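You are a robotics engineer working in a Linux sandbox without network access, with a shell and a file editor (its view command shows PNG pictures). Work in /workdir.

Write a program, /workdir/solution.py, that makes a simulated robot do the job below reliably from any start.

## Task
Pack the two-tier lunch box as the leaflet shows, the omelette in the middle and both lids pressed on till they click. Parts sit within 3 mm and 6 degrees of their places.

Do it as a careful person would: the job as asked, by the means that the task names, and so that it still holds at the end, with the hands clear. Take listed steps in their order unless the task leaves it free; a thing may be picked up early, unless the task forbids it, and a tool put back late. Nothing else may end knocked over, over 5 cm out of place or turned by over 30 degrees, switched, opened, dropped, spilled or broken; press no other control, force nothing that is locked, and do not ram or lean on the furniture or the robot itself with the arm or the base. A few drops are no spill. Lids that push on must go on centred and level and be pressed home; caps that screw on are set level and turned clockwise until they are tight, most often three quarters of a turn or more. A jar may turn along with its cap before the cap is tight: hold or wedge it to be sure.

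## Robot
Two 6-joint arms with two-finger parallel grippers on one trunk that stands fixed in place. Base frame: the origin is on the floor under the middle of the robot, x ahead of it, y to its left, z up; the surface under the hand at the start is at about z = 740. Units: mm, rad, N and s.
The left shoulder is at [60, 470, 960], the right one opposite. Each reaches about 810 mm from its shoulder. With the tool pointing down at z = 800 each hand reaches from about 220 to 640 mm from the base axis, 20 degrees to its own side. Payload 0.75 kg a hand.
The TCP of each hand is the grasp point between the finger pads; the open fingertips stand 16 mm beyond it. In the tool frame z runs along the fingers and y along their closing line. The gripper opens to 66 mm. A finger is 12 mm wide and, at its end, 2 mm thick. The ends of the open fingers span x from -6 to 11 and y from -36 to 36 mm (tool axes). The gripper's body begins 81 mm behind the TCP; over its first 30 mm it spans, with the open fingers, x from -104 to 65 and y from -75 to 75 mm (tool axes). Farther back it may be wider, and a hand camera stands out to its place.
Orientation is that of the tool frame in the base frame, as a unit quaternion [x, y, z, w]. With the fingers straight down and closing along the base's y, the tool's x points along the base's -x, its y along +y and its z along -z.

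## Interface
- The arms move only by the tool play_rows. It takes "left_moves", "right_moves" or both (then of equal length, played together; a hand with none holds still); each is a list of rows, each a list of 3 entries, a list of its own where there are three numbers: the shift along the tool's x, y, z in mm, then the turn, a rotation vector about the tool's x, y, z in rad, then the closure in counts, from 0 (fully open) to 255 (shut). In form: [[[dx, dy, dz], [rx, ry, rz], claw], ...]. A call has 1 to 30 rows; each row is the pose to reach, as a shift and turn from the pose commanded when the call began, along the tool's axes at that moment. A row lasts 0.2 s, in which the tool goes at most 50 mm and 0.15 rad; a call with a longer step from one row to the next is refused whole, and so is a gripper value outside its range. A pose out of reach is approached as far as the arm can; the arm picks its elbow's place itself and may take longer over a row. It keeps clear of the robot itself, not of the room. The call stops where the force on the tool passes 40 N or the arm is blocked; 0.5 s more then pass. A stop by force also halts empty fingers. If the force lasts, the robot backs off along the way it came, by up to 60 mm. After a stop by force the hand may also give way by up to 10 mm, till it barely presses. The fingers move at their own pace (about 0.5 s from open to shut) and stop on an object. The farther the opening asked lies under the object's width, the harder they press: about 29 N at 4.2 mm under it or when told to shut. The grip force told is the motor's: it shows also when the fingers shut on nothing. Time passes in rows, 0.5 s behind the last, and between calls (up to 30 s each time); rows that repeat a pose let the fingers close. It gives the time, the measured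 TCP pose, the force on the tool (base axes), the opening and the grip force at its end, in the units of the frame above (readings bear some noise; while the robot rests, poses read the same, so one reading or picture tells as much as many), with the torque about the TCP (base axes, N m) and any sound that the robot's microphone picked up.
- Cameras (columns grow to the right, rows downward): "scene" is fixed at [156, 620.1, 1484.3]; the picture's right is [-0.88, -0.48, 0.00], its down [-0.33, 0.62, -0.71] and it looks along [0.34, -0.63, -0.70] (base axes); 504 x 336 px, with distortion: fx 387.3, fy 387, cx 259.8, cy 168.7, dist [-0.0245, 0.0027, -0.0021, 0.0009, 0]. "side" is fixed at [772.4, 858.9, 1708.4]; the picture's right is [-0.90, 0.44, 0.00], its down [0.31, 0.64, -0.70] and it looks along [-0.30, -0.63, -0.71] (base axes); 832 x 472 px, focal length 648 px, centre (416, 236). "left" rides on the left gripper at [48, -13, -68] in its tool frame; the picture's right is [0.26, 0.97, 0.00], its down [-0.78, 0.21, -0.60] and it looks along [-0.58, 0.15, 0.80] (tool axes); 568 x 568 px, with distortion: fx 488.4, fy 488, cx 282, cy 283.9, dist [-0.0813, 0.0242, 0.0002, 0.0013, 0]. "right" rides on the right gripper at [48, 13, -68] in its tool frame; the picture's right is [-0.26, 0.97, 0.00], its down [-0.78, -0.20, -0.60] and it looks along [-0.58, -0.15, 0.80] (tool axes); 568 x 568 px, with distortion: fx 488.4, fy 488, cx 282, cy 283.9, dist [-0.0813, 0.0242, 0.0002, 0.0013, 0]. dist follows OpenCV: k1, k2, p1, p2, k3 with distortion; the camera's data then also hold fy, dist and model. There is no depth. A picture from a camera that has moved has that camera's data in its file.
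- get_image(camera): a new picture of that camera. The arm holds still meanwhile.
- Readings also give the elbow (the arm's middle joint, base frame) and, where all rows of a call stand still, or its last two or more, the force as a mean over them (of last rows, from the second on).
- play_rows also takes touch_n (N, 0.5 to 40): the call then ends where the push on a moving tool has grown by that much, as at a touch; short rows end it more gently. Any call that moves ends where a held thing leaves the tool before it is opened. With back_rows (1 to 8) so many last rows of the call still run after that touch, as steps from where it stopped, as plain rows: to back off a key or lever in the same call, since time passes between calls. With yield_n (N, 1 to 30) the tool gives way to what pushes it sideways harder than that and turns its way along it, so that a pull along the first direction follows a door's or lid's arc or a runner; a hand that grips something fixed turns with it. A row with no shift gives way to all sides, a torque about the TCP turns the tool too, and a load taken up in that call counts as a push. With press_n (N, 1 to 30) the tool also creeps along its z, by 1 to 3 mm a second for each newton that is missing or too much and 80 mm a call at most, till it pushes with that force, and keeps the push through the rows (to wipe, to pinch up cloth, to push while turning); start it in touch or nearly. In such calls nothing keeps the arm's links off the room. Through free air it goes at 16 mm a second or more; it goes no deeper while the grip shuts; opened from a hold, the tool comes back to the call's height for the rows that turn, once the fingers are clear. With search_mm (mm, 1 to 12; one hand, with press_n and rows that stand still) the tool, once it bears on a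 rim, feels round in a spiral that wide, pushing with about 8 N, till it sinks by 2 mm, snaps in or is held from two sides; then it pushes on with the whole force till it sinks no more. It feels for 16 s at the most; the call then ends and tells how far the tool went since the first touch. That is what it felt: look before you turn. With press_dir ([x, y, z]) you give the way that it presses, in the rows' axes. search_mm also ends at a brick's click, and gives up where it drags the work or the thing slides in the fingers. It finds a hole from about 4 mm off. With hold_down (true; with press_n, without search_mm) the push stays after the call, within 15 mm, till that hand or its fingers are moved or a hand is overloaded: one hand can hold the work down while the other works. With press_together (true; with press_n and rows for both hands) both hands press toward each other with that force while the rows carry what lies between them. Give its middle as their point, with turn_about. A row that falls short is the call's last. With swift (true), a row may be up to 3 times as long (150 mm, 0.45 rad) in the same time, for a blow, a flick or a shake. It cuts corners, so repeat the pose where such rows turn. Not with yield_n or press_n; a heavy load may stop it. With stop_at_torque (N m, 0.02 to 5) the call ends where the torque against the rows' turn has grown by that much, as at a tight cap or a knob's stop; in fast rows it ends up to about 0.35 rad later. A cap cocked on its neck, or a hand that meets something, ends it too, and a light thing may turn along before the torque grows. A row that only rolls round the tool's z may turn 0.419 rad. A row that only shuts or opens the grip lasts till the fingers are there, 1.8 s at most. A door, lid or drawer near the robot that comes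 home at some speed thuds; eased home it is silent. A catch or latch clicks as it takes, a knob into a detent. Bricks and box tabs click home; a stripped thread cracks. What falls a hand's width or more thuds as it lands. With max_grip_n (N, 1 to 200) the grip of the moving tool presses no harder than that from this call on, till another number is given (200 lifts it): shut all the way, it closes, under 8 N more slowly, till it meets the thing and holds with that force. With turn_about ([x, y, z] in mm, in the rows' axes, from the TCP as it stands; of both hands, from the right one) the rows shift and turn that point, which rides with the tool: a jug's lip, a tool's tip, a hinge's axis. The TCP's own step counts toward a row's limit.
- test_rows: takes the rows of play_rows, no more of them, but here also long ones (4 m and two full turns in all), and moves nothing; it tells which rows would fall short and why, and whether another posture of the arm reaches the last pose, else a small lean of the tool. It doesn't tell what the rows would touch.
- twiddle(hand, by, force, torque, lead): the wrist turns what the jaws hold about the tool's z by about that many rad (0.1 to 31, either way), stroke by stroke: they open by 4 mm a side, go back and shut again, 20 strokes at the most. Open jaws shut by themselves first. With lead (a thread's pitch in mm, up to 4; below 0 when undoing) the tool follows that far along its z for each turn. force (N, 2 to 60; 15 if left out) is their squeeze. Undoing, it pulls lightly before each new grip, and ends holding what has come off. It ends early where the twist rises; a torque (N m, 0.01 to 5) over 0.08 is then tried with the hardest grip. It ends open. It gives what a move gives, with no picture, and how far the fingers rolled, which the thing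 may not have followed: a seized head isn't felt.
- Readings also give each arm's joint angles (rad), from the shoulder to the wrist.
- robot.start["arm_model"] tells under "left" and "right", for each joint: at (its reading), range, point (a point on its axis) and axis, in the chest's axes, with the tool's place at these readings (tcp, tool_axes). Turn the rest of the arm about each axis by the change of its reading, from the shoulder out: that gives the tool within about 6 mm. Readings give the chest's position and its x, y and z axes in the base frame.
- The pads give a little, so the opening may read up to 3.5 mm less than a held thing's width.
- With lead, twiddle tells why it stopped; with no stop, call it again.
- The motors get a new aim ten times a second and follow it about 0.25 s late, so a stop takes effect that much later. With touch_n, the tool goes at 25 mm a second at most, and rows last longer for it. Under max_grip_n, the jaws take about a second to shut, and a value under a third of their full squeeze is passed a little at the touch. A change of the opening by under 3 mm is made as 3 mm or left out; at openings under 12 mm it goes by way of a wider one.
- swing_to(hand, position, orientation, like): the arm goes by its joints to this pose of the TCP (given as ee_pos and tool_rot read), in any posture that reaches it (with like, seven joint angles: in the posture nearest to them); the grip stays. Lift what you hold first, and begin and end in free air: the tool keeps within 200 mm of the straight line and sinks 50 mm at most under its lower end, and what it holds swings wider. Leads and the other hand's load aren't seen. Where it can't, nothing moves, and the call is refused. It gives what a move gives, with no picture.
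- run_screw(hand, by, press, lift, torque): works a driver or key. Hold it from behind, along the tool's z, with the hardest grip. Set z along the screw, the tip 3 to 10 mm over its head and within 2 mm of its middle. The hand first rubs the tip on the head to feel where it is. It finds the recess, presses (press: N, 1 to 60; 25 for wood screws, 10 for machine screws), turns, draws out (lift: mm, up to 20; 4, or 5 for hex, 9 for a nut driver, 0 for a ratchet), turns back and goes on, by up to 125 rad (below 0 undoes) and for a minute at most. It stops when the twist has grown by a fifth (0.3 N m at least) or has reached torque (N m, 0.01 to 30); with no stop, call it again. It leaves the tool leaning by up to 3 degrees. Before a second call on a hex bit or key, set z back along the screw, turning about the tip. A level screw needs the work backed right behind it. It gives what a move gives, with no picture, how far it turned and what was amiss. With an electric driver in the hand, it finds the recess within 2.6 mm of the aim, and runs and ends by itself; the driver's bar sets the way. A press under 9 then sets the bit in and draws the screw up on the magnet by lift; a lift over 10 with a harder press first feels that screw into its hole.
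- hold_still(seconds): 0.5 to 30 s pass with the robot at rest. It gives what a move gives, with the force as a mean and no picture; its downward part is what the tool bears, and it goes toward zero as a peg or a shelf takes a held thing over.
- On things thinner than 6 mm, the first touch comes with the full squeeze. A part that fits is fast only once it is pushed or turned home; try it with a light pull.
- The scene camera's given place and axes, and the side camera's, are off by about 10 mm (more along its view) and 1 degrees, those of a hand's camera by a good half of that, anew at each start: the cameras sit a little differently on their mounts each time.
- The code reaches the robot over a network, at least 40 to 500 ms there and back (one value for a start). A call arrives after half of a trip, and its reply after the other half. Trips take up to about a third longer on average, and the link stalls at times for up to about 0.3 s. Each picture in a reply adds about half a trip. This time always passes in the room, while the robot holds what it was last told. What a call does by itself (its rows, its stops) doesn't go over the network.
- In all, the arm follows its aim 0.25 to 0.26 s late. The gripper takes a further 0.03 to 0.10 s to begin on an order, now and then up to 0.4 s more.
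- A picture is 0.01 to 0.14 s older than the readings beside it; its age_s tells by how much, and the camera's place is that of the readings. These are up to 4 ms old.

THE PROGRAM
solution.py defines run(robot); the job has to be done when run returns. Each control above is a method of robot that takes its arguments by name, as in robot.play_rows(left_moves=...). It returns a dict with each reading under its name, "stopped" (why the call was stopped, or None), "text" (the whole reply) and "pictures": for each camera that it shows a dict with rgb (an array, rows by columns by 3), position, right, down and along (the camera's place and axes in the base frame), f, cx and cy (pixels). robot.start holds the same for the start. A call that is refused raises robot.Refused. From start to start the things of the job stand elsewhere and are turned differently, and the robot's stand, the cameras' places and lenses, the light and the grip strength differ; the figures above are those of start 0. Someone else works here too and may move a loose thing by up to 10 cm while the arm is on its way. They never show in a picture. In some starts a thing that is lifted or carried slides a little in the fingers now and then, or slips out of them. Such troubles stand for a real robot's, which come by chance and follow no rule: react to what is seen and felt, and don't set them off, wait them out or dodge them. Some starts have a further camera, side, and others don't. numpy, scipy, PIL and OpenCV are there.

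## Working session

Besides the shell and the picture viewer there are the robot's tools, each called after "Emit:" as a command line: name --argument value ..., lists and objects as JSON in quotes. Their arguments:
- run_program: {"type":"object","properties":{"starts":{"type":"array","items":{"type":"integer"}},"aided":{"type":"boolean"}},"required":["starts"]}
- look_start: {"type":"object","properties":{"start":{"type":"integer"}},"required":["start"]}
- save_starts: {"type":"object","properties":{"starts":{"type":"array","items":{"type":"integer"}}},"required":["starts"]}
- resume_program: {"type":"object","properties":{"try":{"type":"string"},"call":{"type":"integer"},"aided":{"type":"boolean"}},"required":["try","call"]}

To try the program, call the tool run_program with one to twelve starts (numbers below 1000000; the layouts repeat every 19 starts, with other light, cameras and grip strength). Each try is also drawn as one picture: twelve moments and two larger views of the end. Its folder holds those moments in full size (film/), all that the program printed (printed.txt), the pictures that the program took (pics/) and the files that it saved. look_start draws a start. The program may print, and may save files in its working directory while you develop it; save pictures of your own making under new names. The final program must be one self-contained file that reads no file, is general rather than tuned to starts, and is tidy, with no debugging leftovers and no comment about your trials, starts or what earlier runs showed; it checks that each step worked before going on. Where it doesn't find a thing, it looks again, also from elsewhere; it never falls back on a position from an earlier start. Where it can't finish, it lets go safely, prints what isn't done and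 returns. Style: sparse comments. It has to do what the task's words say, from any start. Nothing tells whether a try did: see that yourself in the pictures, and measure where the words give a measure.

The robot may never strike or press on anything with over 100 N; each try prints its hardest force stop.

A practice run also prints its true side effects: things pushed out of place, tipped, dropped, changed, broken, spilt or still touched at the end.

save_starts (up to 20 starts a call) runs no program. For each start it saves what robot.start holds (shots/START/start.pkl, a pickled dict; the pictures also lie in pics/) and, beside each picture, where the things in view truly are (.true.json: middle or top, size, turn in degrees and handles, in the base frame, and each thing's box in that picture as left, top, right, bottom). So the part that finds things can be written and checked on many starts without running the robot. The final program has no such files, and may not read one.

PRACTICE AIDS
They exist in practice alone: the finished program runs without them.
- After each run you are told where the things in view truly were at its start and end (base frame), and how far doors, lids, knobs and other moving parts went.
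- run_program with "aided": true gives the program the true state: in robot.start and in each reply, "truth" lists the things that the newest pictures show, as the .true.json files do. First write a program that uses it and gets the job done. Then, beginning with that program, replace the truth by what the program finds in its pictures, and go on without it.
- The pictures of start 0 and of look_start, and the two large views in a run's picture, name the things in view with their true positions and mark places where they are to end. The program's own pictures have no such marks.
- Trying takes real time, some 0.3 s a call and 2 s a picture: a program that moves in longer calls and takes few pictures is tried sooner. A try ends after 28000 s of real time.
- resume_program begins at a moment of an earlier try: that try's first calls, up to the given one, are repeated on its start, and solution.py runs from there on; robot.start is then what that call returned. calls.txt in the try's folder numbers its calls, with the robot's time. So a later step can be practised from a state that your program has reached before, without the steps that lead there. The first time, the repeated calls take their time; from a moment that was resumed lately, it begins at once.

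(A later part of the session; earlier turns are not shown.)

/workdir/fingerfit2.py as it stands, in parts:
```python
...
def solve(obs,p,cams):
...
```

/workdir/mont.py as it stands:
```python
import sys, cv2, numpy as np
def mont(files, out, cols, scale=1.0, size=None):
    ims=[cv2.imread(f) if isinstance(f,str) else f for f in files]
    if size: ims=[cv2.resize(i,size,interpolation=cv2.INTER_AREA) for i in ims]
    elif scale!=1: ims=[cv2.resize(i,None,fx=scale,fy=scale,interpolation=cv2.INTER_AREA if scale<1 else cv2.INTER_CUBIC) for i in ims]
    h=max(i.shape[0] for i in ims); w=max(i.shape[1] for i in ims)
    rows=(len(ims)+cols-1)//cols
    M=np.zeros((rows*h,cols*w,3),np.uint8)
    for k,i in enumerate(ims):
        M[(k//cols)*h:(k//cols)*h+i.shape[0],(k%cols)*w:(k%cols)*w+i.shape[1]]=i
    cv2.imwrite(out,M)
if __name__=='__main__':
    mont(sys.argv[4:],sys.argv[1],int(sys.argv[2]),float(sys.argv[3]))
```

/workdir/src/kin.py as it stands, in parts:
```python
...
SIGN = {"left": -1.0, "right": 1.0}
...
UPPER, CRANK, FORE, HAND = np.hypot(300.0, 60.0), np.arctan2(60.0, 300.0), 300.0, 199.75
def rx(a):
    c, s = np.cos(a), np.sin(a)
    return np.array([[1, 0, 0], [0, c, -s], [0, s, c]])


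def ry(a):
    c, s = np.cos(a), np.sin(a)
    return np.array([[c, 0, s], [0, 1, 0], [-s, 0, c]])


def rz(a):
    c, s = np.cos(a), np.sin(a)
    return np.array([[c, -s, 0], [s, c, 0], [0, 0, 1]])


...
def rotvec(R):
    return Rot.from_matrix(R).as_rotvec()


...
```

View /workdir/start0/pics/000_scene.png

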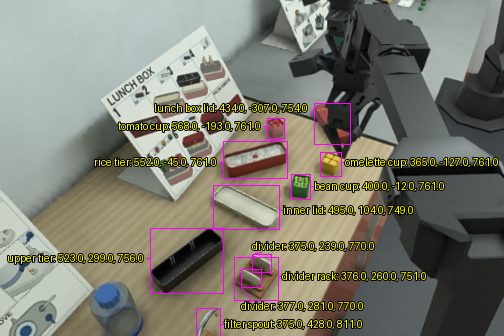

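View /workdir/v/lay.png

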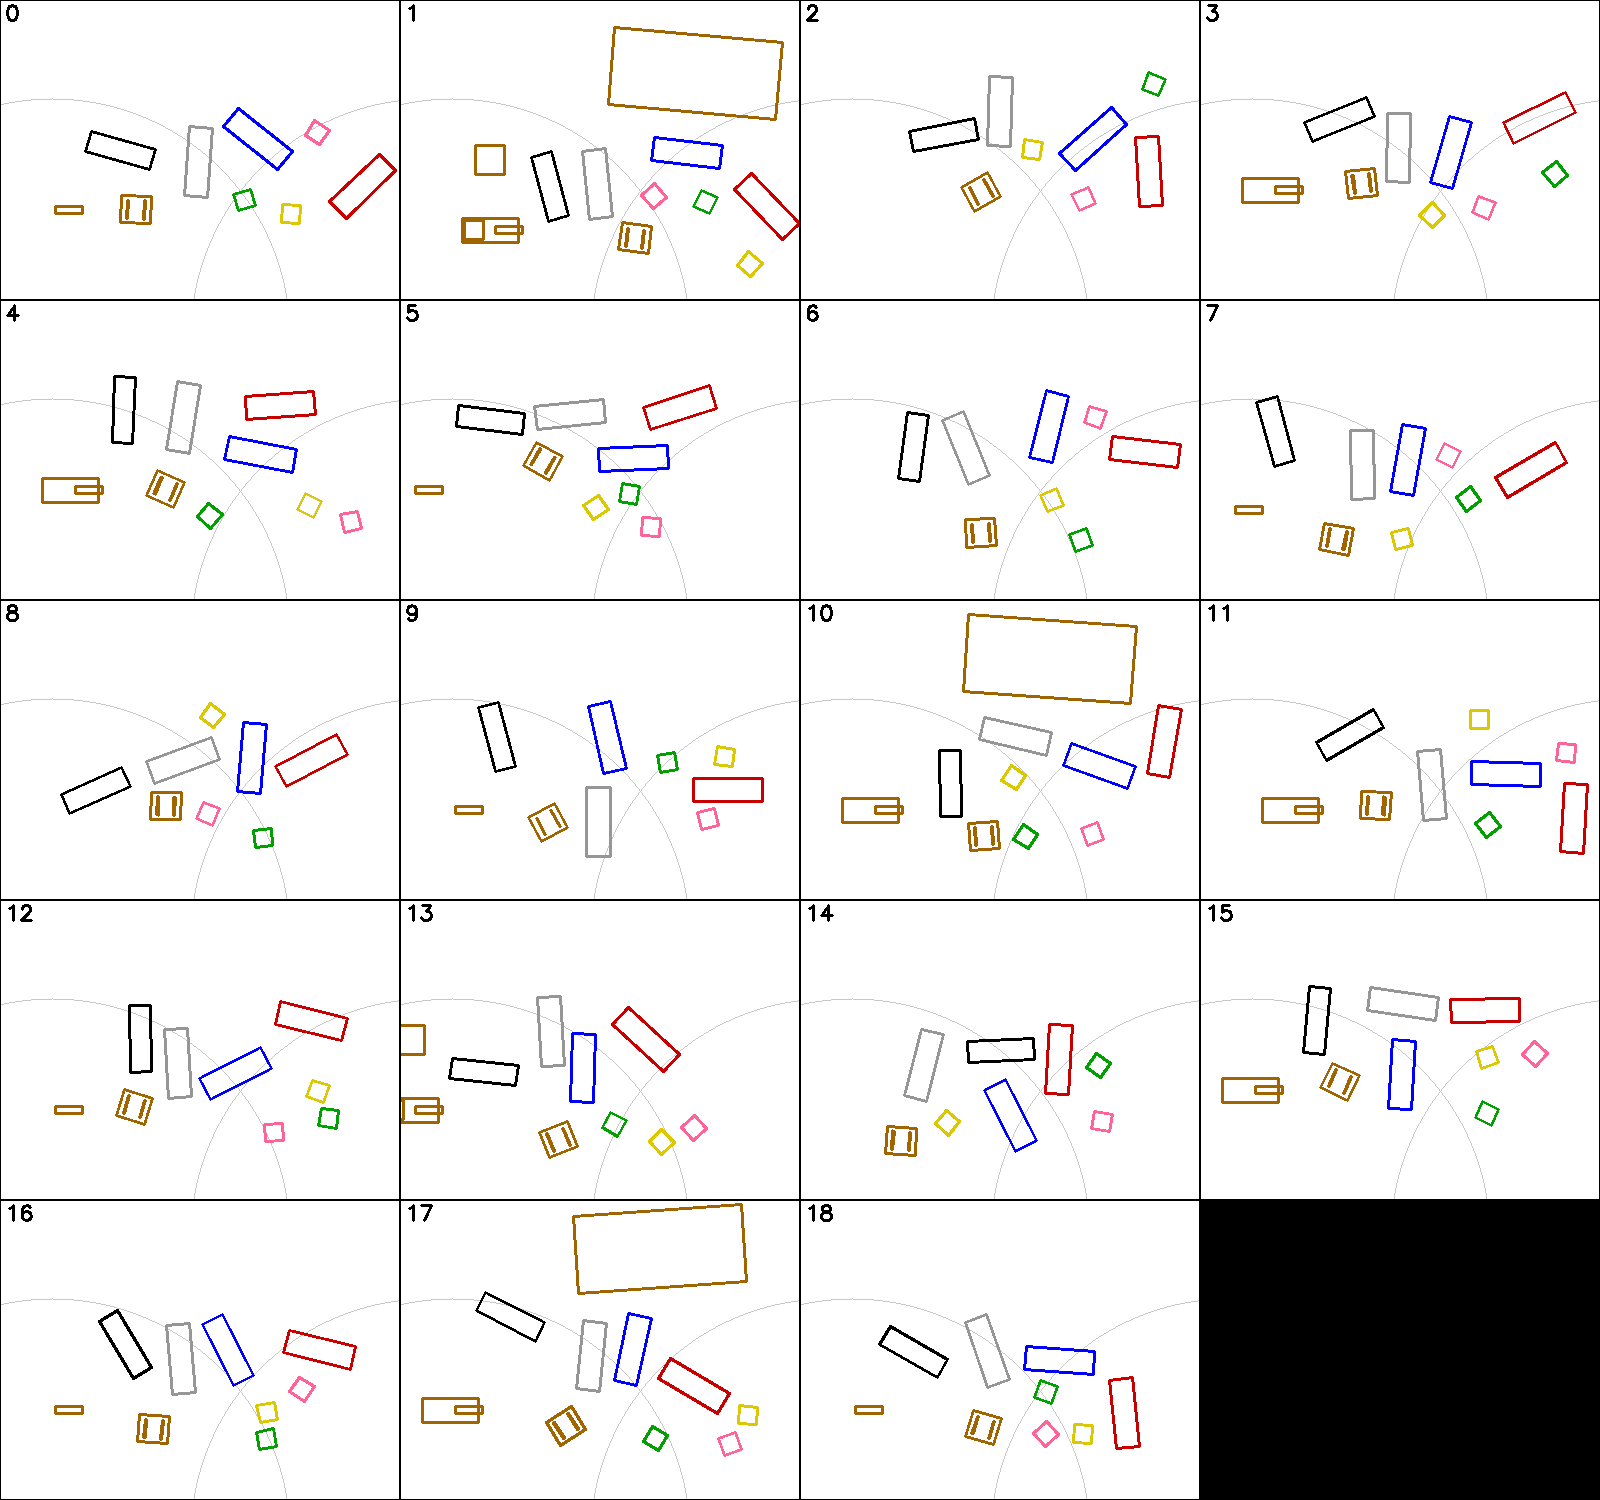

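View /workdir/v/a.png

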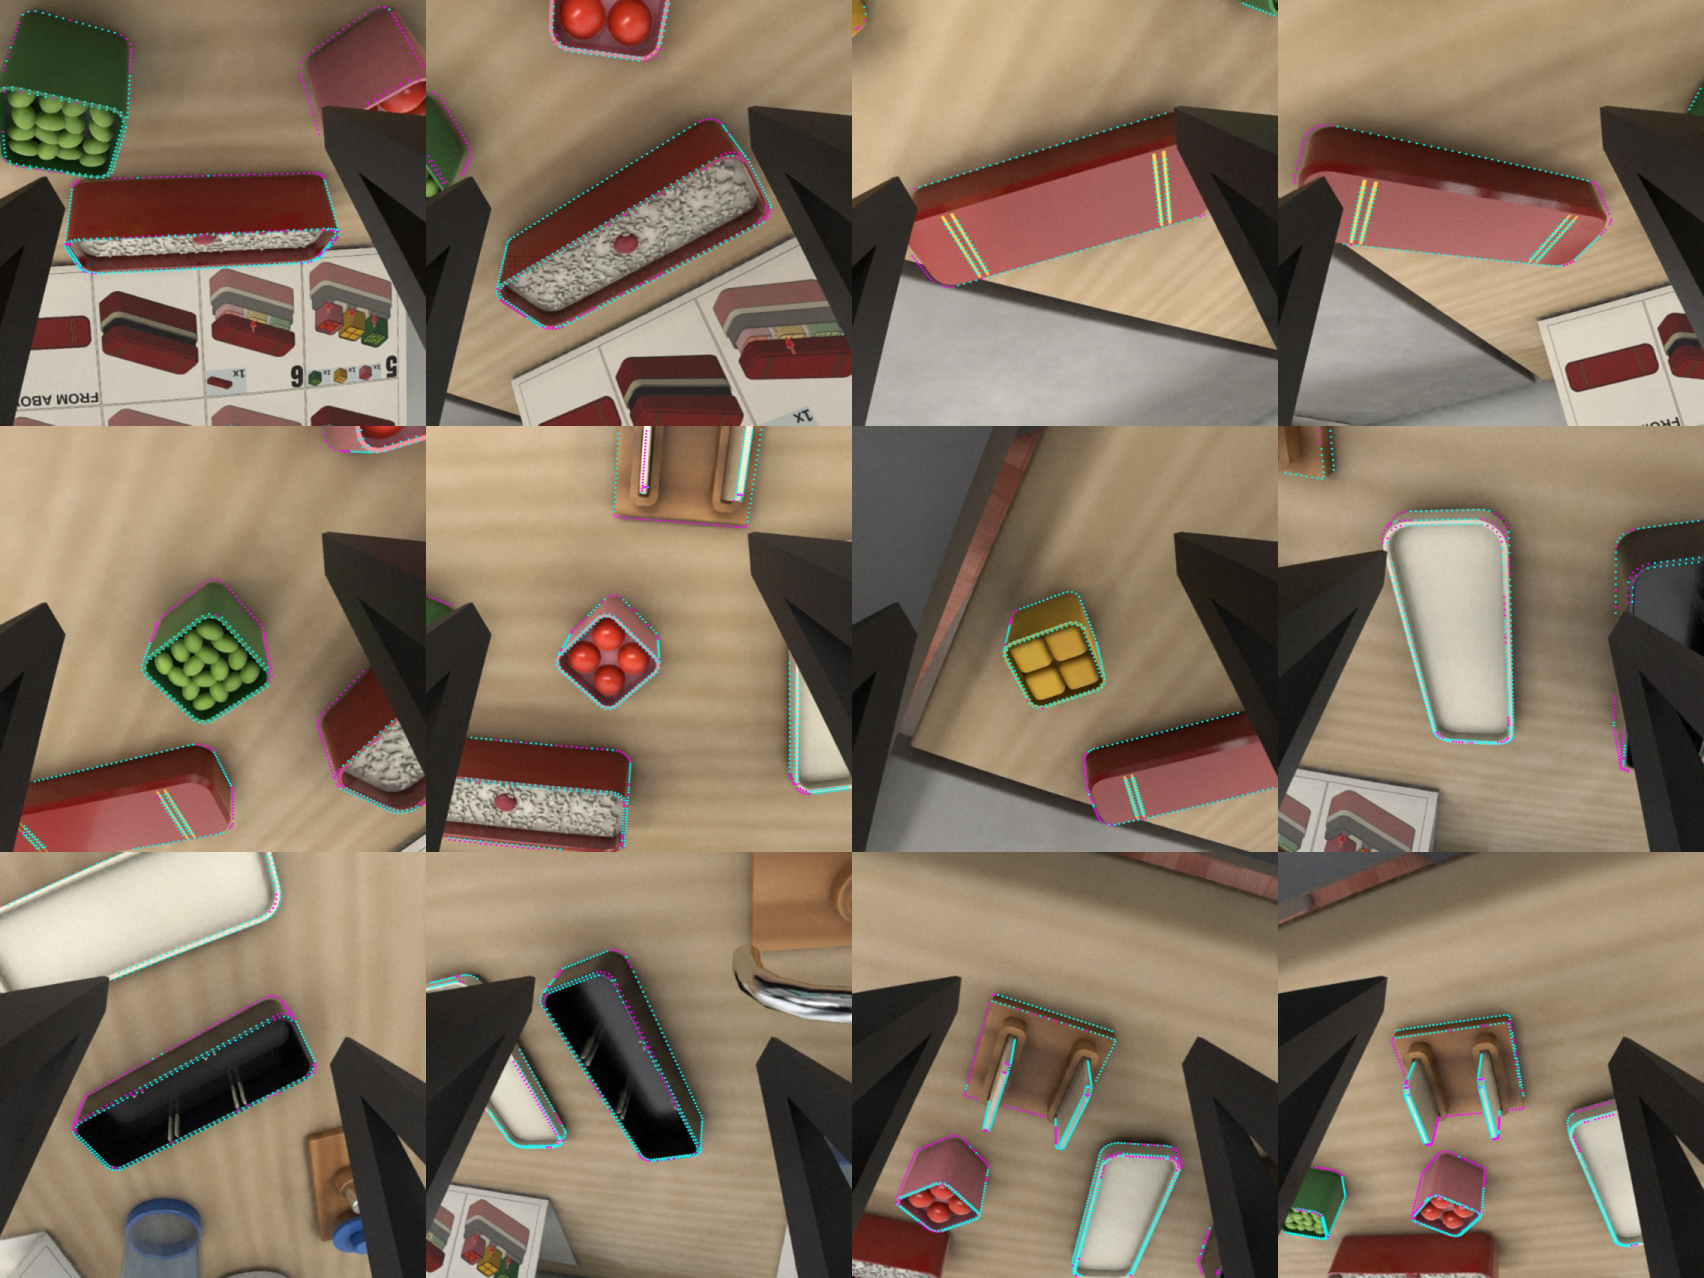

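```bash
cd /workdir && cat > kinfit.py <<'EOF'
exec(open('dev.py').read())
D=pickle.load(open('camfit.pkl','rb'))
def chain(h,q):
    s=SIGN[h]; out=[]
    p0=np.array([60.0,-470*s,960]); R=rz(s*q[0]); out.append((p0,s*UP))
    out.append((p0,R[:,1])); R=R@ry(q[1]); p=p0+R@[60,0,300]
    out.append((p,R[:,1])); R=R@ry(q[2]-np.pi/2); out.append((p,s*R[:,0])); p=p+R[:,0]*FORE
    R=R@rx(s*q[3]); out.append((p,R[:,1])); R=R@ry(q[4]); out.append((p,s*R[:,0]))
    return out
def feats(h,q,T,mode):
    ch=chain(h,q); cols=[]; pri=[]
    J=np.array([np.r_[np.cross(a,T[:3,3]-p),a] for p,a in ch]).T
    for k in range(6): cols.append(J[:,k]); pri.append(0.05)
    if 's' in mode:
        hand=ch[4][0]+T[:3,2]*80; elbow=ch[2][0]; 
        for k in (1,2,3,4):
            p,a=ch[k]
            tau=np.cross(hand-p,-UP)@a*1.0+(np.cross((elbow+ch[4][0])/2-p,-UP)@a*1.0 if k<=2 else 0)+(np.cross((elbow+p)/2-p,-UP)@a*1.5 if k==1 else 0)
            cols.append(J[:,k]*tau/(1000 if k<3 else 100)); pri.append(0.03)
    if 'b' in mode:
        for k in range(3): e=np.eye(3)[k]; cols.append(np.r_[e,0,0,0]); pri.append(5)
        for k in range(2): e=np.eye(3)[k]; cols.append(np.r_[np.cross(e,T[:3,3]-ch[0][0]),e]); pri.append(.01)
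    if 't' in mode:
        for k in range(3): cols.append(np.r_[T[:3,k],0,0,0]); pri.append(5)
        for k in range(3): cols.append(np.r_[0,0,0,T[:3,k]]); pri.append(.02)
    if 'g' in mode:
        for k in range(6): cols.append(J[:,k]*q[k]); pri.append(0.02)
    if 'h' in mode:
        for k in range(6):
            cols.append(J[:,k]*np.sin(q[k])); pri.append(0.02);cols.append(J[:,k]*np.cos(q[k])); pri.append(0.02)
    return np.array(cols).T,np.array(pri)
W=np.r_[[1/1.]*3,[1/.005]*3]
for mode in ('','s','t','st','stb','stg','sth'):
  print('== mode',mode)
  for run,rec in D.items():
    for h in SIGN:
        R=[r for r in rec if r['h']==h and r['score']>0.5]
        A=[];b=[]
        for r in R:
            F,pri=feats(h,r['q'],r['tool'],mode); A.append(F); b.append(np.r_[r['true'][:3,3]-r['tool'][:3,3],rotvec(r['true'][:3,:3]@r['tool'][:3,:3].T)])
        A=np.array(A);b=np.array(b); res=[]
        for k in range(len(R)):
            m=np.arange(len(R))!=k
            AA=(A[m]*W[:,None]).reshape(-1,len(pri)); x=np.linalg.solve(AA.T@AA+np.diag(pri**-2.),AA.T@(b[m]*W).ravel())
            res.append(b[k]-A[k]@x)
        res=np.array(res); res[:,3:]*=57.3
        print(run,h,len(R),'rms',np.sqrt((res**2).mean(0)),'x',np.degrees(x[:10]) if mode in('','s','st') else '')
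EOF
python kinfit.py
```

```text
== mode 
005_start1 left 20 rms [1.32 1.55 1.62 0.68 0.62 0.47] x [-1.31 -0.35 -0.01  3.83  0.26  3.11]
005_start1 right 18 rms [1.46 2.73 3.63 0.78 0.82 0.37] x [ 0.09 -0.83  1.07  1.89 -2.1   0.55]
005_start12 left 19 rms [1.84 2.06 2.65 0.39 0.88 0.3 ] x [-0.39  0.72 -1.43 -0.73  2.76 -0.84]
005_start12 right 20 rms [2.17 2.4  3.15 1.01 0.96 0.57] x [-1.39 -0.49  0.28  3.77  0.74  2.8 ]
005_start14 left 18 rms [2.13 2.04 1.68 0.69 0.58 0.43] x [ 0.64  0.41 -0.58 -1.73  0.84 -0.41]
005_start14 right 18 rms [2.42 1.8  2.52 0.69 0.54 0.31] x [-0.79 -0.41  0.55  2.24 -0.19 -0.14]
== mode s
005_start1 left 20 rms [1.48 1.35 1.54 0.65 0.64 0.47] x [-1.31  0.07 -1.12  3.84  0.23  3.1  -0.44  2.82  0.35 -0.77]
005_start1 right 18 rms [1.54 2.3  3.82 0.84 0.81 0.37] x [ 0.07 -0.61  0.02  1.85 -2.19  0.51 -0.32  3.    1.64 -1.66]
005_start12 left 19 rms [1.87 2.   1.75 0.38 0.93 0.3 ] x [-0.38  1.85 -1.74 -0.75  2.78 -0.83 -1.11  0.57 -0.97 -0.68]
005_start12 right 20 rms [2.28 2.46 3.11 1.02 0.98 0.58] x [-1.39 -1.09  0.93  3.76  0.76  2.81  0.6  -1.63  0.33 -0.33]
005_start14 left 18 rms [2.18 2.1  1.84 0.67 0.58 0.41] x [ 0.65  0.6  -1.02 -1.78  0.8  -0.39 -0.23  1.24 -1.1   0.13]
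005_start14 right 18 rms [2.39 1.72 2.48 0.73 0.56 0.32] x [-0.79 -0.76  1.03  2.21 -0.12 -0.12  0.34 -1.34  1.76  0.68]
== mode t
005_start1 left 20 rms [1.5  1.5  1.55 0.7  0.62 0.48] x 
005_start1 right 18 rms [1.55 2.7  3.73 0.82 0.84 0.35] x 
005_start12 left 19 rms [2.17 2.03 2.16 0.4  0.92 0.31] x 
005_start12 right 20 rms [2.29 2.35 3.15 0.72 0.98 0.57] x 
005_start14 left 18 rms [2.1  1.63 1.57 0.72 0.59 0.42] x 
005_start14 right 18 rms [2.21 1.31 2.38 0.65 0.52 0.35] x 
== mode st
005_start1 left 20 rms [1.52 1.44 1.49 0.68 0.66 0.48] x [-1.22  0.18 -1.03  3.66  0.09  2.79 -0.48  2.82  0.11 -0.85]
005_start1 right 18 rms [1.59 2.38 3.87 0.88 0.83 0.36] x [ 0.07 -0.33 -0.16  1.61 -2.07  0.57 -0.42  3.13  1.35 -1.34]
005_start12 left 19 rms [2.07 2.06 1.8  0.39 0.97 0.31] x [-0.44  1.62 -1.66 -0.64  3.07 -0.93 -0.91 -0.18 -0.63 -0.24]
005_start12 right 20 rms [2.37 2.32 3.08 0.69 0.97 0.61] x [-1.23 -0.71  0.8   3.36 -0.5   2.59  0.39  0.39 -1.97 -1.42]
005_start14 left 18 rms [2.29 1.72 1.69 0.73 0.6  0.4 ] x [ 0.15  1.71 -0.87 -1.44  0.72 -0.98 -0.73  0.05 -1.2  -0.81]
005_start14 right 18 rms [2.25 1.32 2.4  0.67 0.57 0.37] x [-0.75 -0.3   0.66  1.96 -0.61 -0.09  0.21 -0.59  0.43 -0.18]
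== mode stb
005_start1 left 20 rms [1.49 1.52 1.5  0.68 0.69 0.46] x 
005_start1 right 18 rms [1.16 1.61 3.23 0.64 0.8  0.33] x 
005_start12 left 19 rms [1.87 1.53 1.83 0.49 0.89 0.31] x 
005_start12 right 20 rms [2.21 2.44 3.07 0.72 0.97 0.62] x 
005_start14 left 18 rms [2.31 1.83 1.82 0.81 0.62 0.4 ] x 
005_start14 right 18 rms [2.34 1.33 2.44 0.69 0.61 0.38] x 
== mode stg
005_start1 left 20 rms [1.47 1.42 1.24 0.74 0.65 0.52] x 
005_start1 right 18 rms [1.88 1.94 3.85 0.89 0.83 0.42] x 
005_start12 left 19 rms [1.87 1.87 1.7  0.4  0.98 0.37] x 
005_start12 right 20 rms [2.46 2.49 3.07 0.7  0.95 0.56] x 
005_start14 left 18 rms [2.28 1.77 1.74 0.72 0.6  0.5 ] x 
005_start14 right 18 rms [2.37 1.43 2.47 0.68 0.56 0.33] x 
== mode sth
005_start1 left 20 rms [1.48 1.37 1.18 0.75 0.62 0.51] x 
005_start1 right 18 rms [1.89 1.83 3.87 0.89 0.83 0.42] x 
005_start12 left 19 rms [1.78 1.82 1.7  0.4  1.   0.42] x 
005_start12 right 20 rms [2.32 2.35 3.12 0.71 0.93 0.61] x 
005_start14 left 18 rms [2.21 1.71 1.92 0.74 0.61 0.55] x 
005_start14 right 18 rms [2.3  1.09 2.46 0.69 0.57 0.32] x 
```

```bash
cd /workdir && cat > kinfit2.py <<'EOF'
exec(open('kinfit.py').read().split("W=np.r_")[0])
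for run,rec in D.items():
    for h in SIGN:
        R=[r for r in rec if r['h']==h]
        print(run,h)
        prev=None
        for r in R:
            F,pri=feats(h,r['q'],r['tool'],''); b=np.r_[r['true'][:3,3]-r['tool'][:3,3],rotvec(r['true'][:3,:3]@r['tool'][:3,:3].T)]
            x=np.linalg.solve(F,b)
            if run!='005_start12': print('  ',round(r['score'],2),np.degrees(x),' dq',np.sign(r['q']-prev).astype(int) if prev is not None else '', 'q',r['q'])
            prev=r['q']
EOF
python kinfit2.py
```

```text
005_start1 left
   0.61 [-1.29 -0.54  0.59  3.67 -0.4   3.16]  dq  q [ 0.64  0.39  1.66  0.11  1.11 -0.65]
   0.58 [-1.49 -0.29 -0.05  3.95  0.48  3.08]  dq [ 1  1 -1  1  1  1] q [0.82 0.66 1.17 0.13 1.5  0.69]
   0.58 [-1.85 -0.69  0.8   4.78 -1.1   2.06]  dq [ 1 -1  1 -1 -1 -1] q [ 0.9   0.42  1.76 -0.1   0.85  0.63]
   0.62 [-1.72  0.73 -1.76  4.03  1.81  2.33]  dq [-1  1 -1  1  1 -1] q [ 0.79  0.67  1.18 -0.06  1.54 -0.34]
   0.61 [-1.83  0.73 -1.65  4.62  1.75  1.68]  dq [ 1  1 -1 -1 -1 -1] q [ 0.81  0.8   1.07 -0.17  1.51 -0.7 ]
   0.6 [-1.32  0.62 -1.27  3.36  1.43  2.8 ]  dq [-1 -1  1  1 -1  1] q [0.73 0.51 1.4  0.1  1.24 1.67]
   0.67 [-1.21 -0.25 -0.09  3.43  0.34  3.31]  dq [-1 -1  1 -1  1 -1] q [ 0.67  0.28  1.79 -0.1   1.25 -0.18]
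   0.64 [-0.96  0.19 -0.78  3.25  1.26  2.51]  dq [ 1  1 -1 -1 -1  1] q [ 0.83  0.4   1.69 -0.1   1.04  1.4 ]
   0.65 [-1.03 -0.27 -0.12  3.15  0.24  3.93]  dq [-1 -1  1  1 -1 -1] q [ 0.57  0.02  2.18  0.13  0.83 -0.06]
   0.66 [-0.99 -0.5   0.28  3.21 -0.04  3.56]  dq [ 1  1 -1 -1  1 -1] q [ 0.61  0.28  1.78  0.03  1.21 -0.09]
   0.65 [-1.09 -0.35 -0.26  4.24  0.12  3.05]  dq [ 1 -1  1 -1 -1  1] q [ 1.25  0.18  2.17 -0.3   0.49  0.76]
   0.62 [-1.18 -0.49  0.29  3.52 -0.11  3.24]  dq [-1  1 -1  1  1  1] q [ 1.21  0.61  1.37 -0.01  1.21  1.07]
   0.61 [-1.37 -1.25  1.31  4.1  -0.92  3.17]  dq [ 1  1 -1 -1  1  1] q [ 1.25  0.74  1.15 -0.12  1.26  1.58]
   0.71 [-1.28 -2.71  4.29  3.95 -3.05  2.45]  dq [-1  1 -1  1  1  1] q [1.06 0.74 1.02 0.17 1.26 2.11]
   0.63 [-1.05 -0.39  0.15  3.6  -0.23  3.75]  dq [ 1 -1  1 -1 -1 -1] q [1.17 0.4  1.69 0.01 1.03 0.47]
   0.53 [-1.46 -0.66  0.83  4.63 -0.54  3.16]  dq [-1  1 -1  1 -1 -1] q [0.91 0.86 0.96 0.03 1.02 0.07]
   0.53 [-1.53  0.1  -1.35  4.79  1.88  2.91]  dq [-1  1 -1  1  1 -1] q [ 0.89  0.96  0.73  0.08  1.23 -0.03]
   0.62 [ -0.98   4.34 -10.02   3.39   6.6    4.34]  dq [ 1  1 -1 -1  1  1] q [ 0.98  1.13  0.4  -0.05  1.35  0.43]
   0.52 [-1.4  -0.26 -0.17  4.14  0.22  3.41]  dq [-1 -1  1  1 -1 -1] q [0.92 0.89 0.88 0.05 1.11 0.09]
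   0.55 [-1.35 -1.67  1.9   4.18 -1.51  3.29]  dq [-1  1 -1  1  1  1] q [0.91 1.16 0.33 0.06 1.44 0.2 ]
005_start1 right
   0.65 [-0.36 -1.81  2.7   2.6  -3.17  0.33]  dq  q [ 0.97  0.76  0.94 -0.01  1.45  0.77]
   0.56 [ 0.19 -0.9  -0.06  4.44 -0.9  -1.13]  dq [ 1 -1  1 -1 -1  1] q [ 1.01  0.43  1.84 -0.6   0.71  1.23]
   0.59 [-0.02 -1.21  1.99  1.74 -2.82  0.71]  dq [-1  1 -1  1  1 -1] q [ 0.9   0.68  1.18 -0.19  1.29  1.01]
   0.6 [ 0.22 -1.16  2.3   1.15 -2.76  1.65]  dq [-1  1 -1  1  1  1] q [ 0.85  0.87  0.86 -0.1   1.47  1.2 ]
   0.59 [-0.7  -1.08  0.73  3.34 -1.13 -0.62]  dq [ 1 -1  1  1 -1  1] q [ 0.86  0.7   1.12 -0.07  1.22  1.29]
   0.49 [-0.31 -2.23  4.13  2.04 -3.62  0.89]  dq [-1  1 -1 -1  1 -1] q [ 0.71  0.85  0.8  -0.17  1.71 -0.66]
   0.5 [ 0.3  -0.37 -0.02  1.23 -0.65  1.67]  dq [-1 -1  1  1 -1  1] q [ 0.45  0.06  2.19  0.07  0.98 -0.06]
   0.81 [ 0.96 -0.64  2.14 -0.2  -3.89  2.38]  dq [ 1  1 -1 -1 -1  1] q [ 0.7   0.12  2.15 -0.12  0.79  1.56]
   0.56 [ 0.9  -0.32  0.9   0.58 -1.76  2.18]  dq [-1  1 -1  1  1 -1] q [ 0.44  0.21  2.01 -0.12  1.16 -0.61]
   0.76 [ 1.4  -0.12  1.55 -0.51 -3.33  3.3 ]  dq [ 1  1 -1  1 -1  1] q [ 0.66  0.26  1.97 -0.05  1.01  1.38]
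   0.74 [ 0.95  0.21  0.86 -0.31 -2.49  3.18]  dq [ 1 -1  1 -1 -1 -1] q [ 0.81  0.    2.43 -0.41  0.57  1.28]
   0.63 [ 0.07 -1.49  0.7   3.36 -1.43 -0.92]  dq [ 1  1 -1  1  1  1] q [ 1.04  0.41  1.74 -0.19  1.03  1.38]
   0.63 [ 0.21 -1.28  0.57  3.25 -0.97 -0.28]  dq [-1 -1  1  1 -1 -1] q [ 0.95  0.27  2.01 -0.15  0.72  0.98]
   0.6 [-0.02 -1.28  2.26  1.73 -3.49  0.24]  dq [-1  1 -1  1  1  1] q [0.78 0.56 1.49 0.14 1.13 1.59]
   0.57 [-0.18 -0.98  1.53  2.36 -2.81 -0.03]  dq [ 1 -1  1 -1 -1 -1] q [ 0.97  0.42  1.68 -0.1   0.95  0.09]
   0.57 [-0.13 -1.09  1.98  1.9  -2.98  0.14]  dq [-1  1 -1  1 -1 -1] q [ 0.76  0.52  1.59  0.19  0.93 -0.88]
   0.62 [-0.51 -2.91  5.17  2.65 -4.22 -0.43]  dq [ 1  1 -1 -1  1  1] q [0.92 0.97 0.6  0.17 1.8  0.73]
   0.63 [ 0.61 -0.9   0.64  2.33 -1.91  0.29]  dq [ 1 -1  1 -1 -1 -1] q [ 1.04 -0.35  2.6   0.02  0.79  0.72]
   0.71 [ 0.27 -0.86 -0.01  2.96 -0.27 -0.1 ]  dq [-1  1 -1 -1  1 -1] q [ 1.   -0.09  2.46 -0.11  0.93  0.  ]
   0.74 [ 0.04 -1.59  0.96  2.9  -2.   -0.61]  dq [-1  1 -1  1 -1  1] q [ 0.96 -0.04  2.3   0.13  0.84  1.69]
005_start12 left
005_start12 right
005_start14 left
   0.68 [ 1.11  2.22 -3.36 -2.85  2.52  1.47]  dq  q [0.45 0.58 1.36 0.21 1.27 1.42]
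   0.68 [-0.21 -0.21  0.23 -0.65  0.27 -1.81]  dq [-1 -1  1 -1 -1 -1] q [0.41 0.4  1.68 0.11 1.23 0.2 ]
   0.61 [ 1.02  0.4  -0.29 -2.49  0.22  0.17]  dq [ 1  1 -1 -1 -1  1] q [0.6  0.44 1.56 0.01 1.1  1.45]
   0.72 [ 0.99  0.17  0.14 -2.42 -0.1   0.22]  dq [-1 -1  1 -1 -1 -1] q [ 0.58  0.23  1.91 -0.    0.95  0.71]
   0.69 [ 0.78  0.    0.02 -1.95  0.25 -0.19]  dq [-1  1 -1  1  1 -1] q [0.5  0.51 1.52 0.07 1.34 0.54]
   0.61 [ 0.89  0.52 -0.27 -2.51  0.61  0.15]  dq [ 1  1 -1 -1 -1  1] q [ 1.03  0.64  1.43 -0.42  0.96  1.38]
   0.49 [ 0.9   0.52 -0.68 -2.32  0.68 -0.01]  dq [-1  1 -1  1  1 -1] q [ 0.58  0.79  0.98  0.01  1.48 -0.97]
   0.56 [ 1.13  0.56 -0.46 -2.92  0.87  0.48]  dq [ 1 -1  1 -1 -1  1] q [ 0.95  0.57  1.52 -0.29  0.89  1.04]
   0.59 [ 0.59 -3.88  7.37 -1.75 -4.12 -1.43]  dq [-1  1 -1  1  1 -1] q [0.78 0.99 0.59 0.04 1.65 0.95]
   0.5 [ 1.06 -3.31  7.15 -2.58 -3.67 -0.85]  dq [-1  1 -1  1  1  1] q [0.76 1.1  0.29 0.14 1.71 1.48]
   0.69 [ 0.31  0.63 -1.03 -1.24  1.36 -1.27]  dq [-1 -1  1 -1 -1  1] q [0.71 0.02 2.3  0.05 0.87 1.5 ]
   0.7 [ 0.84  0.53 -0.91 -1.77  1.13  0.36]  dq [-1 -1  1  1  1 -1] q [ 0.67 -0.09  2.32  0.17  0.95  1.07]
   0.76 [ 0.54  0.92 -1.22 -1.78  1.41  0.02]  dq [-1  1  0  1 -1  1] q [ 0.44 -0.01  2.32  0.4   0.85  1.26]
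   0.66 [ 0.99  0.38 -0.68 -1.82  0.93  0.26]  dq [ 1 -1  1 -1  1  1] q [ 0.73 -0.08  2.35  0.09  0.88  1.29]
   0.71 [ 0.96  0.34 -0.72 -1.94  0.95  0.42]  dq [-1  1 -1  1  1 -1] q [ 0.56 -0.02  2.31  0.25  0.95  0.97]
   0.54 [ 0.67  0.16 -0.18 -1.66  0.65 -0.14]  dq [ 1  1 -1 -1  1 -1] q [1.06 0.49 1.46 0.   1.27 0.87]
   0.58 [-0.05 -0.56  0.82 -1.01  0.13 -1.88]  dq [-1  1 -1  1  1 -1] q [0.97 0.67 1.23 0.07 1.53 0.35]
   0.54 [ 1.03  0.14  0.24 -2.84 -0.01  0.43]  dq [-1 -1  1  1 -1 -1] q [ 0.93  0.06  2.21  0.14  0.61 -0.09]
   0.58 [ 0.72  0.91 -1.91 -1.63  2.23  0.35]  dq [ 1  1 -1  1  1  1] q [0.98 0.54 1.44 0.2  1.13 1.19]
   0.62 [ 1.99 -0.84  0.4  -4.13  1.14  3.17]  dq [-1 -1  1 -1 -1 -1] q [ 0.83  0.17  1.99  0.03  0.87 -0.73]
005_start14 right
   0.61 [-1.01  0.55 -1.02  2.49  0.93 -0.43]  dq  q [0.97 0.76 0.93 0.   1.45 0.77]
   0.66 [-0.42 -0.8   0.46  3.26 -0.08  0.43]  dq [ 1  1  1 -1 -1  1] q [ 1.47  0.8   1.14 -0.5   1.18  1.44]
   0.62 [-0.57 -2.44  4.92  1.99 -3.19  0.11]  dq [-1  1 -1  1  1 -1] q [1.12 0.99 0.6  0.1  1.59 0.68]
   0.58 [-0.38 -1.02  1.46  0.71 -0.6   1.62]  dq [-1 -1  1  1 -1 -1] q [ 1.    0.47  1.77  0.27  0.57 -0.41]
   0.59 [-0.71 -1.11  1.04  0.6   0.21  1.09]  dq [-1  1 -1  1  1 -1] q [ 0.94  0.49  1.69  0.34  0.69 -0.68]
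   0.63 [-0.54 -3.94  7.62  2.28 -4.23  1.55]  dq [ 1  1 -1 -1  1  1] q [ 1.31  1.19  0.3  -0.28  1.58  1.43]
   0.56 [-1.03  0.44 -1.16  2.78  0.9  -0.69]  dq [-1 -1  1  1 -1 -1] q [ 1.02  1.03  0.58 -0.15  1.58  1.27]
   0.59 [-0.91  0.19 -0.26  2.35  0.24 -0.28]  dq [-1 -1  1  1 -1 -1] q [ 0.95  0.66  1.29 -0.1   1.05  0.92]
   0.61 [-1.38  0.21  0.06  3.31 -0.04 -1.96]  dq [-1 -1  1  1 -1 -1] q [ 0.68  0.5   1.69  0.23  0.68 -0.46]
   0.59 [-1.4  -0.14  0.49  3.01 -0.52 -1.51]  dq [ 1 -1 -1 -1  1  1] q [ 0.8   0.47  1.54 -0.06  1.02 -0.12]
   0.57 [-1.09  0.06  0.49  2.5  -0.66 -0.81]  dq [-1  1 -1  1  1 -1] q [ 0.58  0.63  1.32  0.21  1.11 -1.03]
   0.61 [-0.2  -0.6   1.11  1.27 -0.84  0.03]  dq [ 1  1 -1 -1  1  1] q [0.68 0.79 0.93 0.13 1.68 0.47]
   0.66 [-0.3  -0.14 -0.79  1.43  1.82  0.77]  dq [ 1 -1  1 -1 -1 -1] q [0.71 0.44 1.6  0.08 1.03 0.37]
   0.63 [-0.49  0.09 -0.53  1.42  1.28 -0.1 ]  dq [ 1  1 -1 -1  1 -1] q [ 0.73  0.72  1.22 -0.23  1.38 -0.62]
   0.64 [-1.39 -0.82  0.59  3.64 -0.41 -1.05]  dq [ 1 -1  1  1 -1  1] q [0.96 0.52 1.56 0.06 1.17 1.39]
   0.64 [-1.54 -0.59  0.46  2.93  0.23 -1.57]  dq [-1 -1  1 -1 -1 -1] q [ 0.84  0.11  2.16 -0.09  0.81 -0.34]
   0.66 [-1.39 -0.42  0.14  3.13  0.58 -0.97]  dq [ 1  1 -1  1  1  1] q [0.87 0.38 1.71 0.18 1.2  0.68]
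   0.57 [-0.73 -0.42  1.46  1.89 -1.27  0.26]  dq [ 1  1 -1 -1  1 -1] q [ 1.36  1.08  0.57 -0.26  1.2   0.6 ]
```

```bash
cd /workdir && ls runs runs/003_start1/pics | head -80; python - <<'EOF'
import glob
from mont import mont
f=sorted(glob.glob('runs/003_start1/pics/*.png'))
print(len(f))
mont(f[:20],'v/a.png',5,0.6)
EOF
```

```text
runs:
002_start1
003_start1
004_start3
005_start1
005_start12
005_start14

runs/003_start1/pics:
000_left.json
000_left.png
000_right.json
000_right.png
000_scene.json
000_scene.png
000_side.json
000_side.png
002_right.json
002_right.png
004_right.json
004_right.png
009_right.json
009_right.png
013_right.json
013_right.png
016_right.json
016_right.png
020_right.json
020_right.png
025_right.json
025_right.png
028_right.json
028_right.png
032_right.json
032_right.png
036_right.json
036_right.png
041_right.json
041_right.png
044_right.json
044_right.png
047_right.json
047_right.png
051_right.json
051_right.png
057_left.json
057_left.png
061_left.json
061_left.png
064_left.json
064_left.png
068_left.json
068_left.png
073_left.json
073_left.png
076_left.json
076_left.png
080_left.json
080_left.png
084_left.json
084_left.png
089_left.json
089_left.png
092_left.json
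092_left.png
096_left.json
096_left.png
099_left.json
099_left.png
30
```

View /workdir/v/a.png

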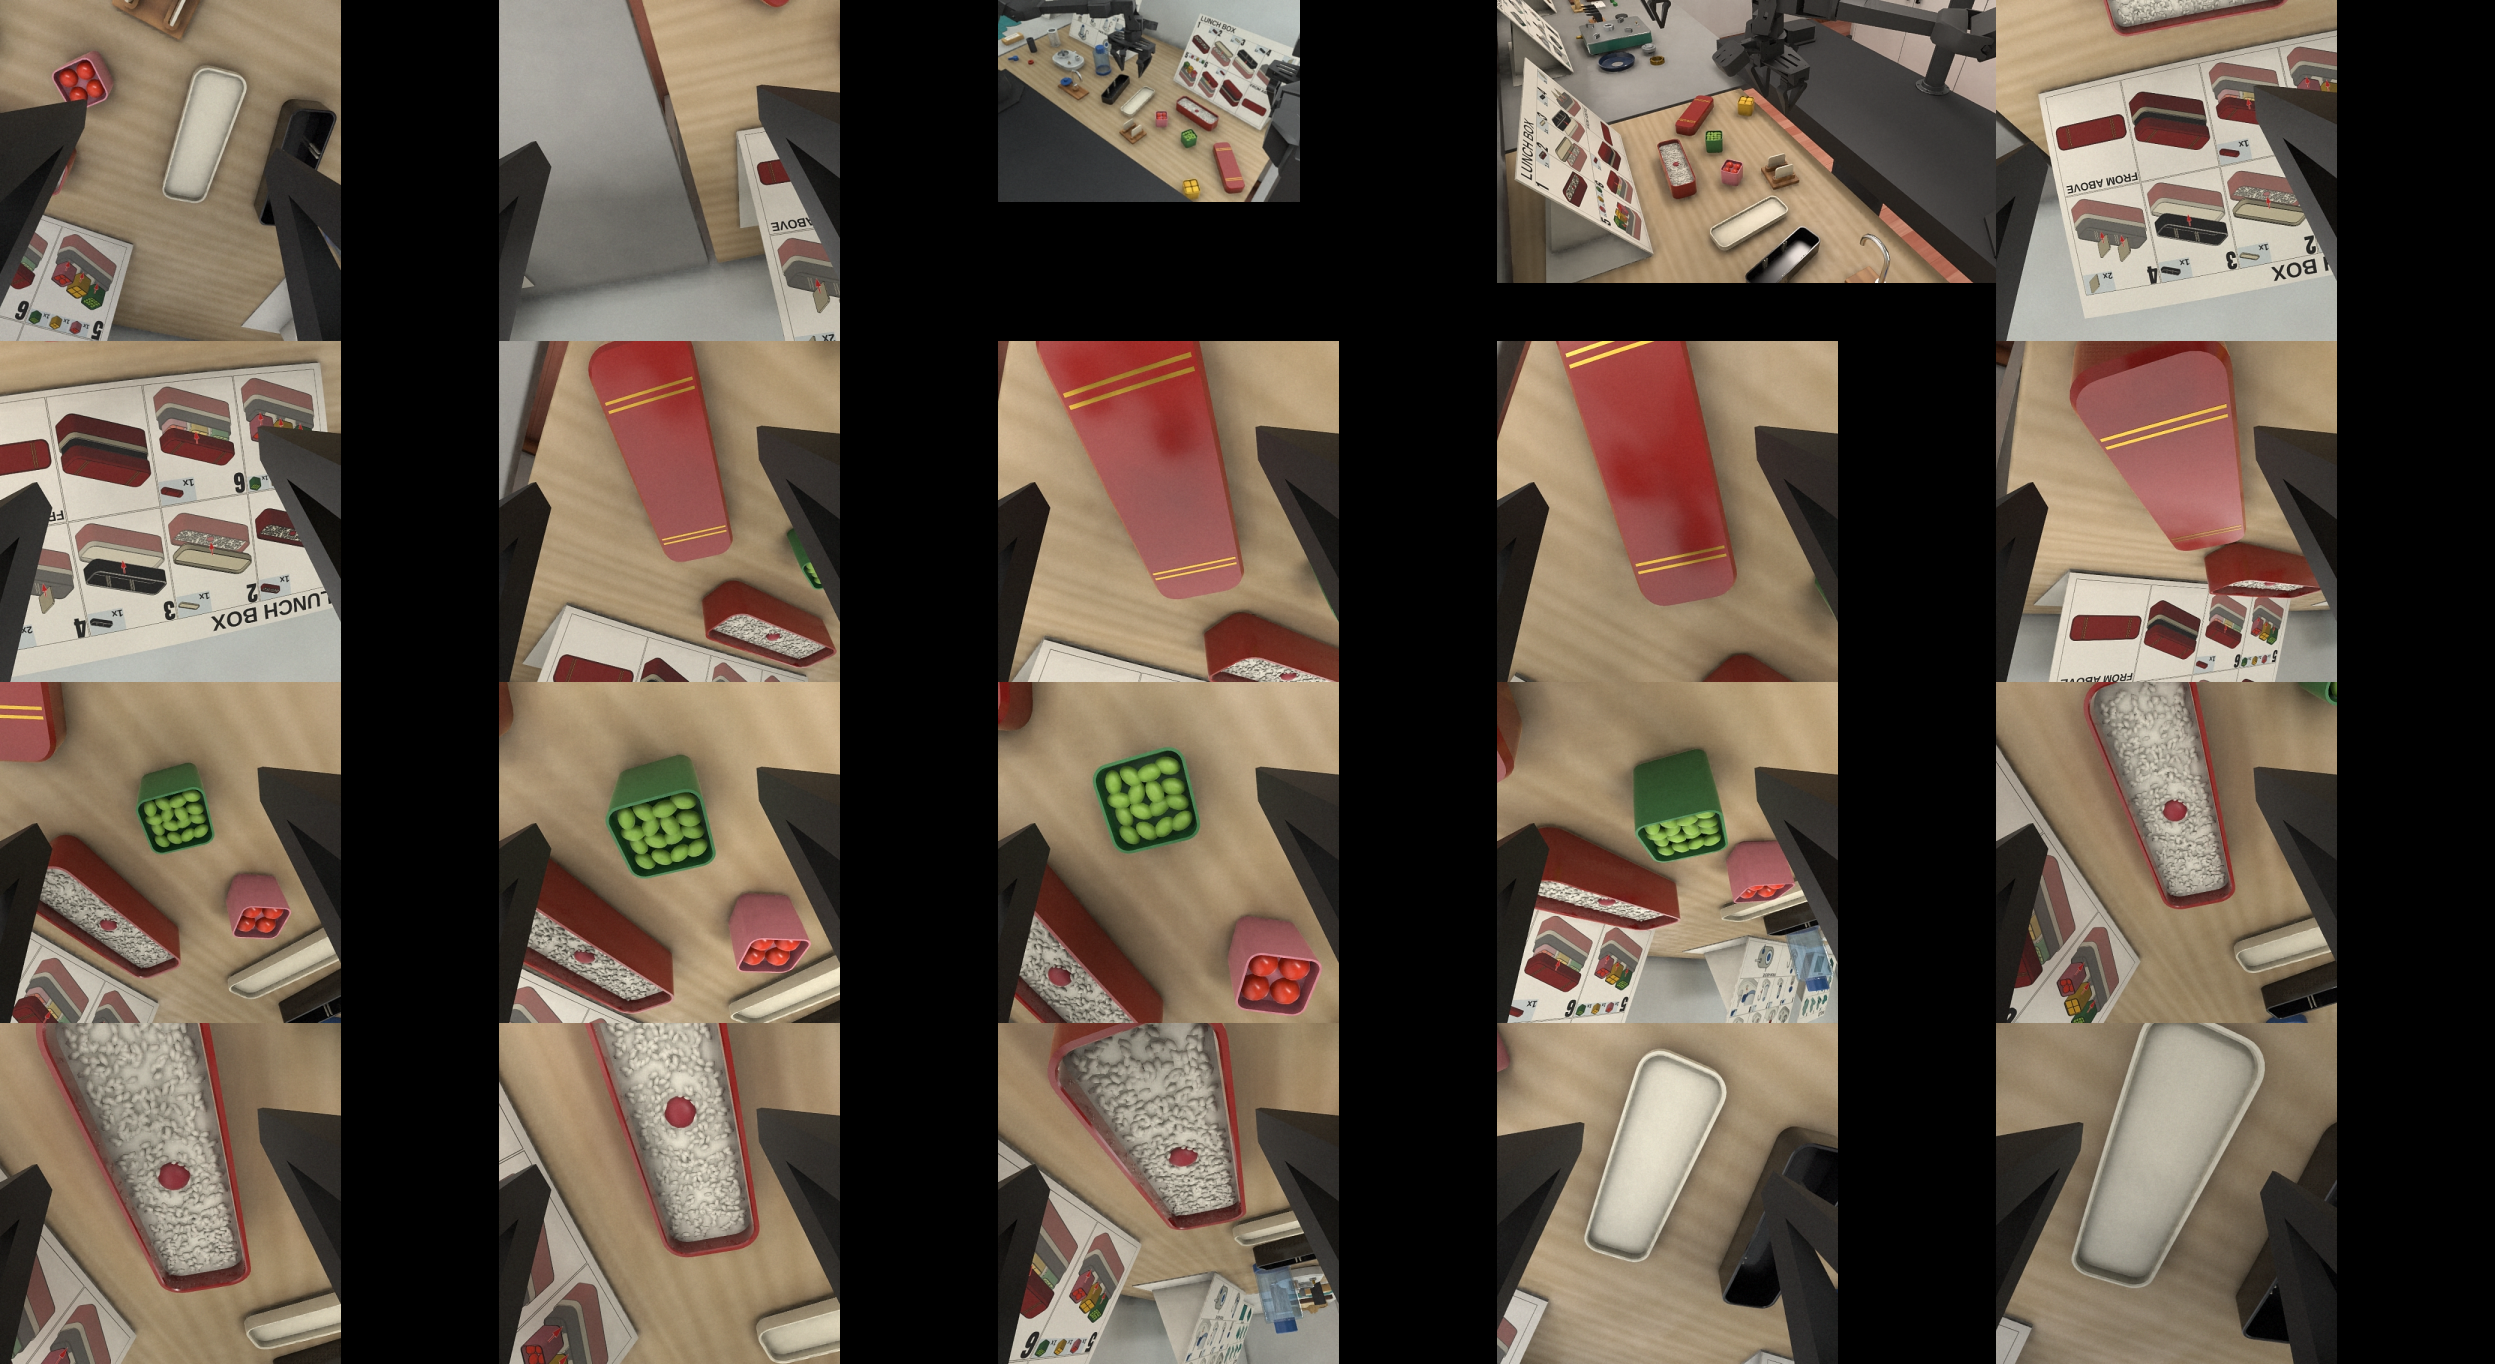

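```bash
cd /workdir && cat > crop.py <<'EOF'
import sys,cv2,numpy as np
from mont import mont
# crop.py out cols scale file:x0,y0,x1,y1 ...
ims=[]
for a in sys.argv[4:]:
    f,b=a.split(':'); x0,y0,x1,y1=map(int,b.split(','))
    im=cv2.imread(f)[y0:y1,x0:x1]
    im=(255*(im/255.)**0.6).astype(np.uint8)
    ims.append(im)
mont(ims,sys.argv[1],int(sys.argv[2]),float(sys.argv[3]))
EOF
P=runs/003_start1/pics; python crop.py v/a.png 3 2.2 $P/036_right.png:200,80,450,330 $P/036_right.png:350,220,568,400 $P/028_right.png:160,100,410,350 $P/025_right.png:340,280,568,450 $P/020_right.png:100,0,350,250 $P/020_right.png:330,300,568,450; ls $P/*left.png | tail -10; python - <<'EOF'
import glob,cv2,numpy as np
from mont import mont
f=sorted(glob.glob('runs/003_start1/pics/*.png'))
mont([(255*(cv2.imread(x)/255.)**0.6).astype(np.uint8) for x in f[21:30]],'v/b.png',3,1)
EOF
```

```text
runs/003_start1/pics/064_left.png
runs/003_start1/pics/068_left.png
runs/003_start1/pics/073_left.png
runs/003_start1/pics/076_left.png
runs/003_start1/pics/080_left.png
runs/003_start1/pics/084_left.png
runs/003_start1/pics/089_left.png
runs/003_start1/pics/092_left.png
runs/003_start1/pics/096_left.png
runs/003_start1/pics/099_left.png
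```

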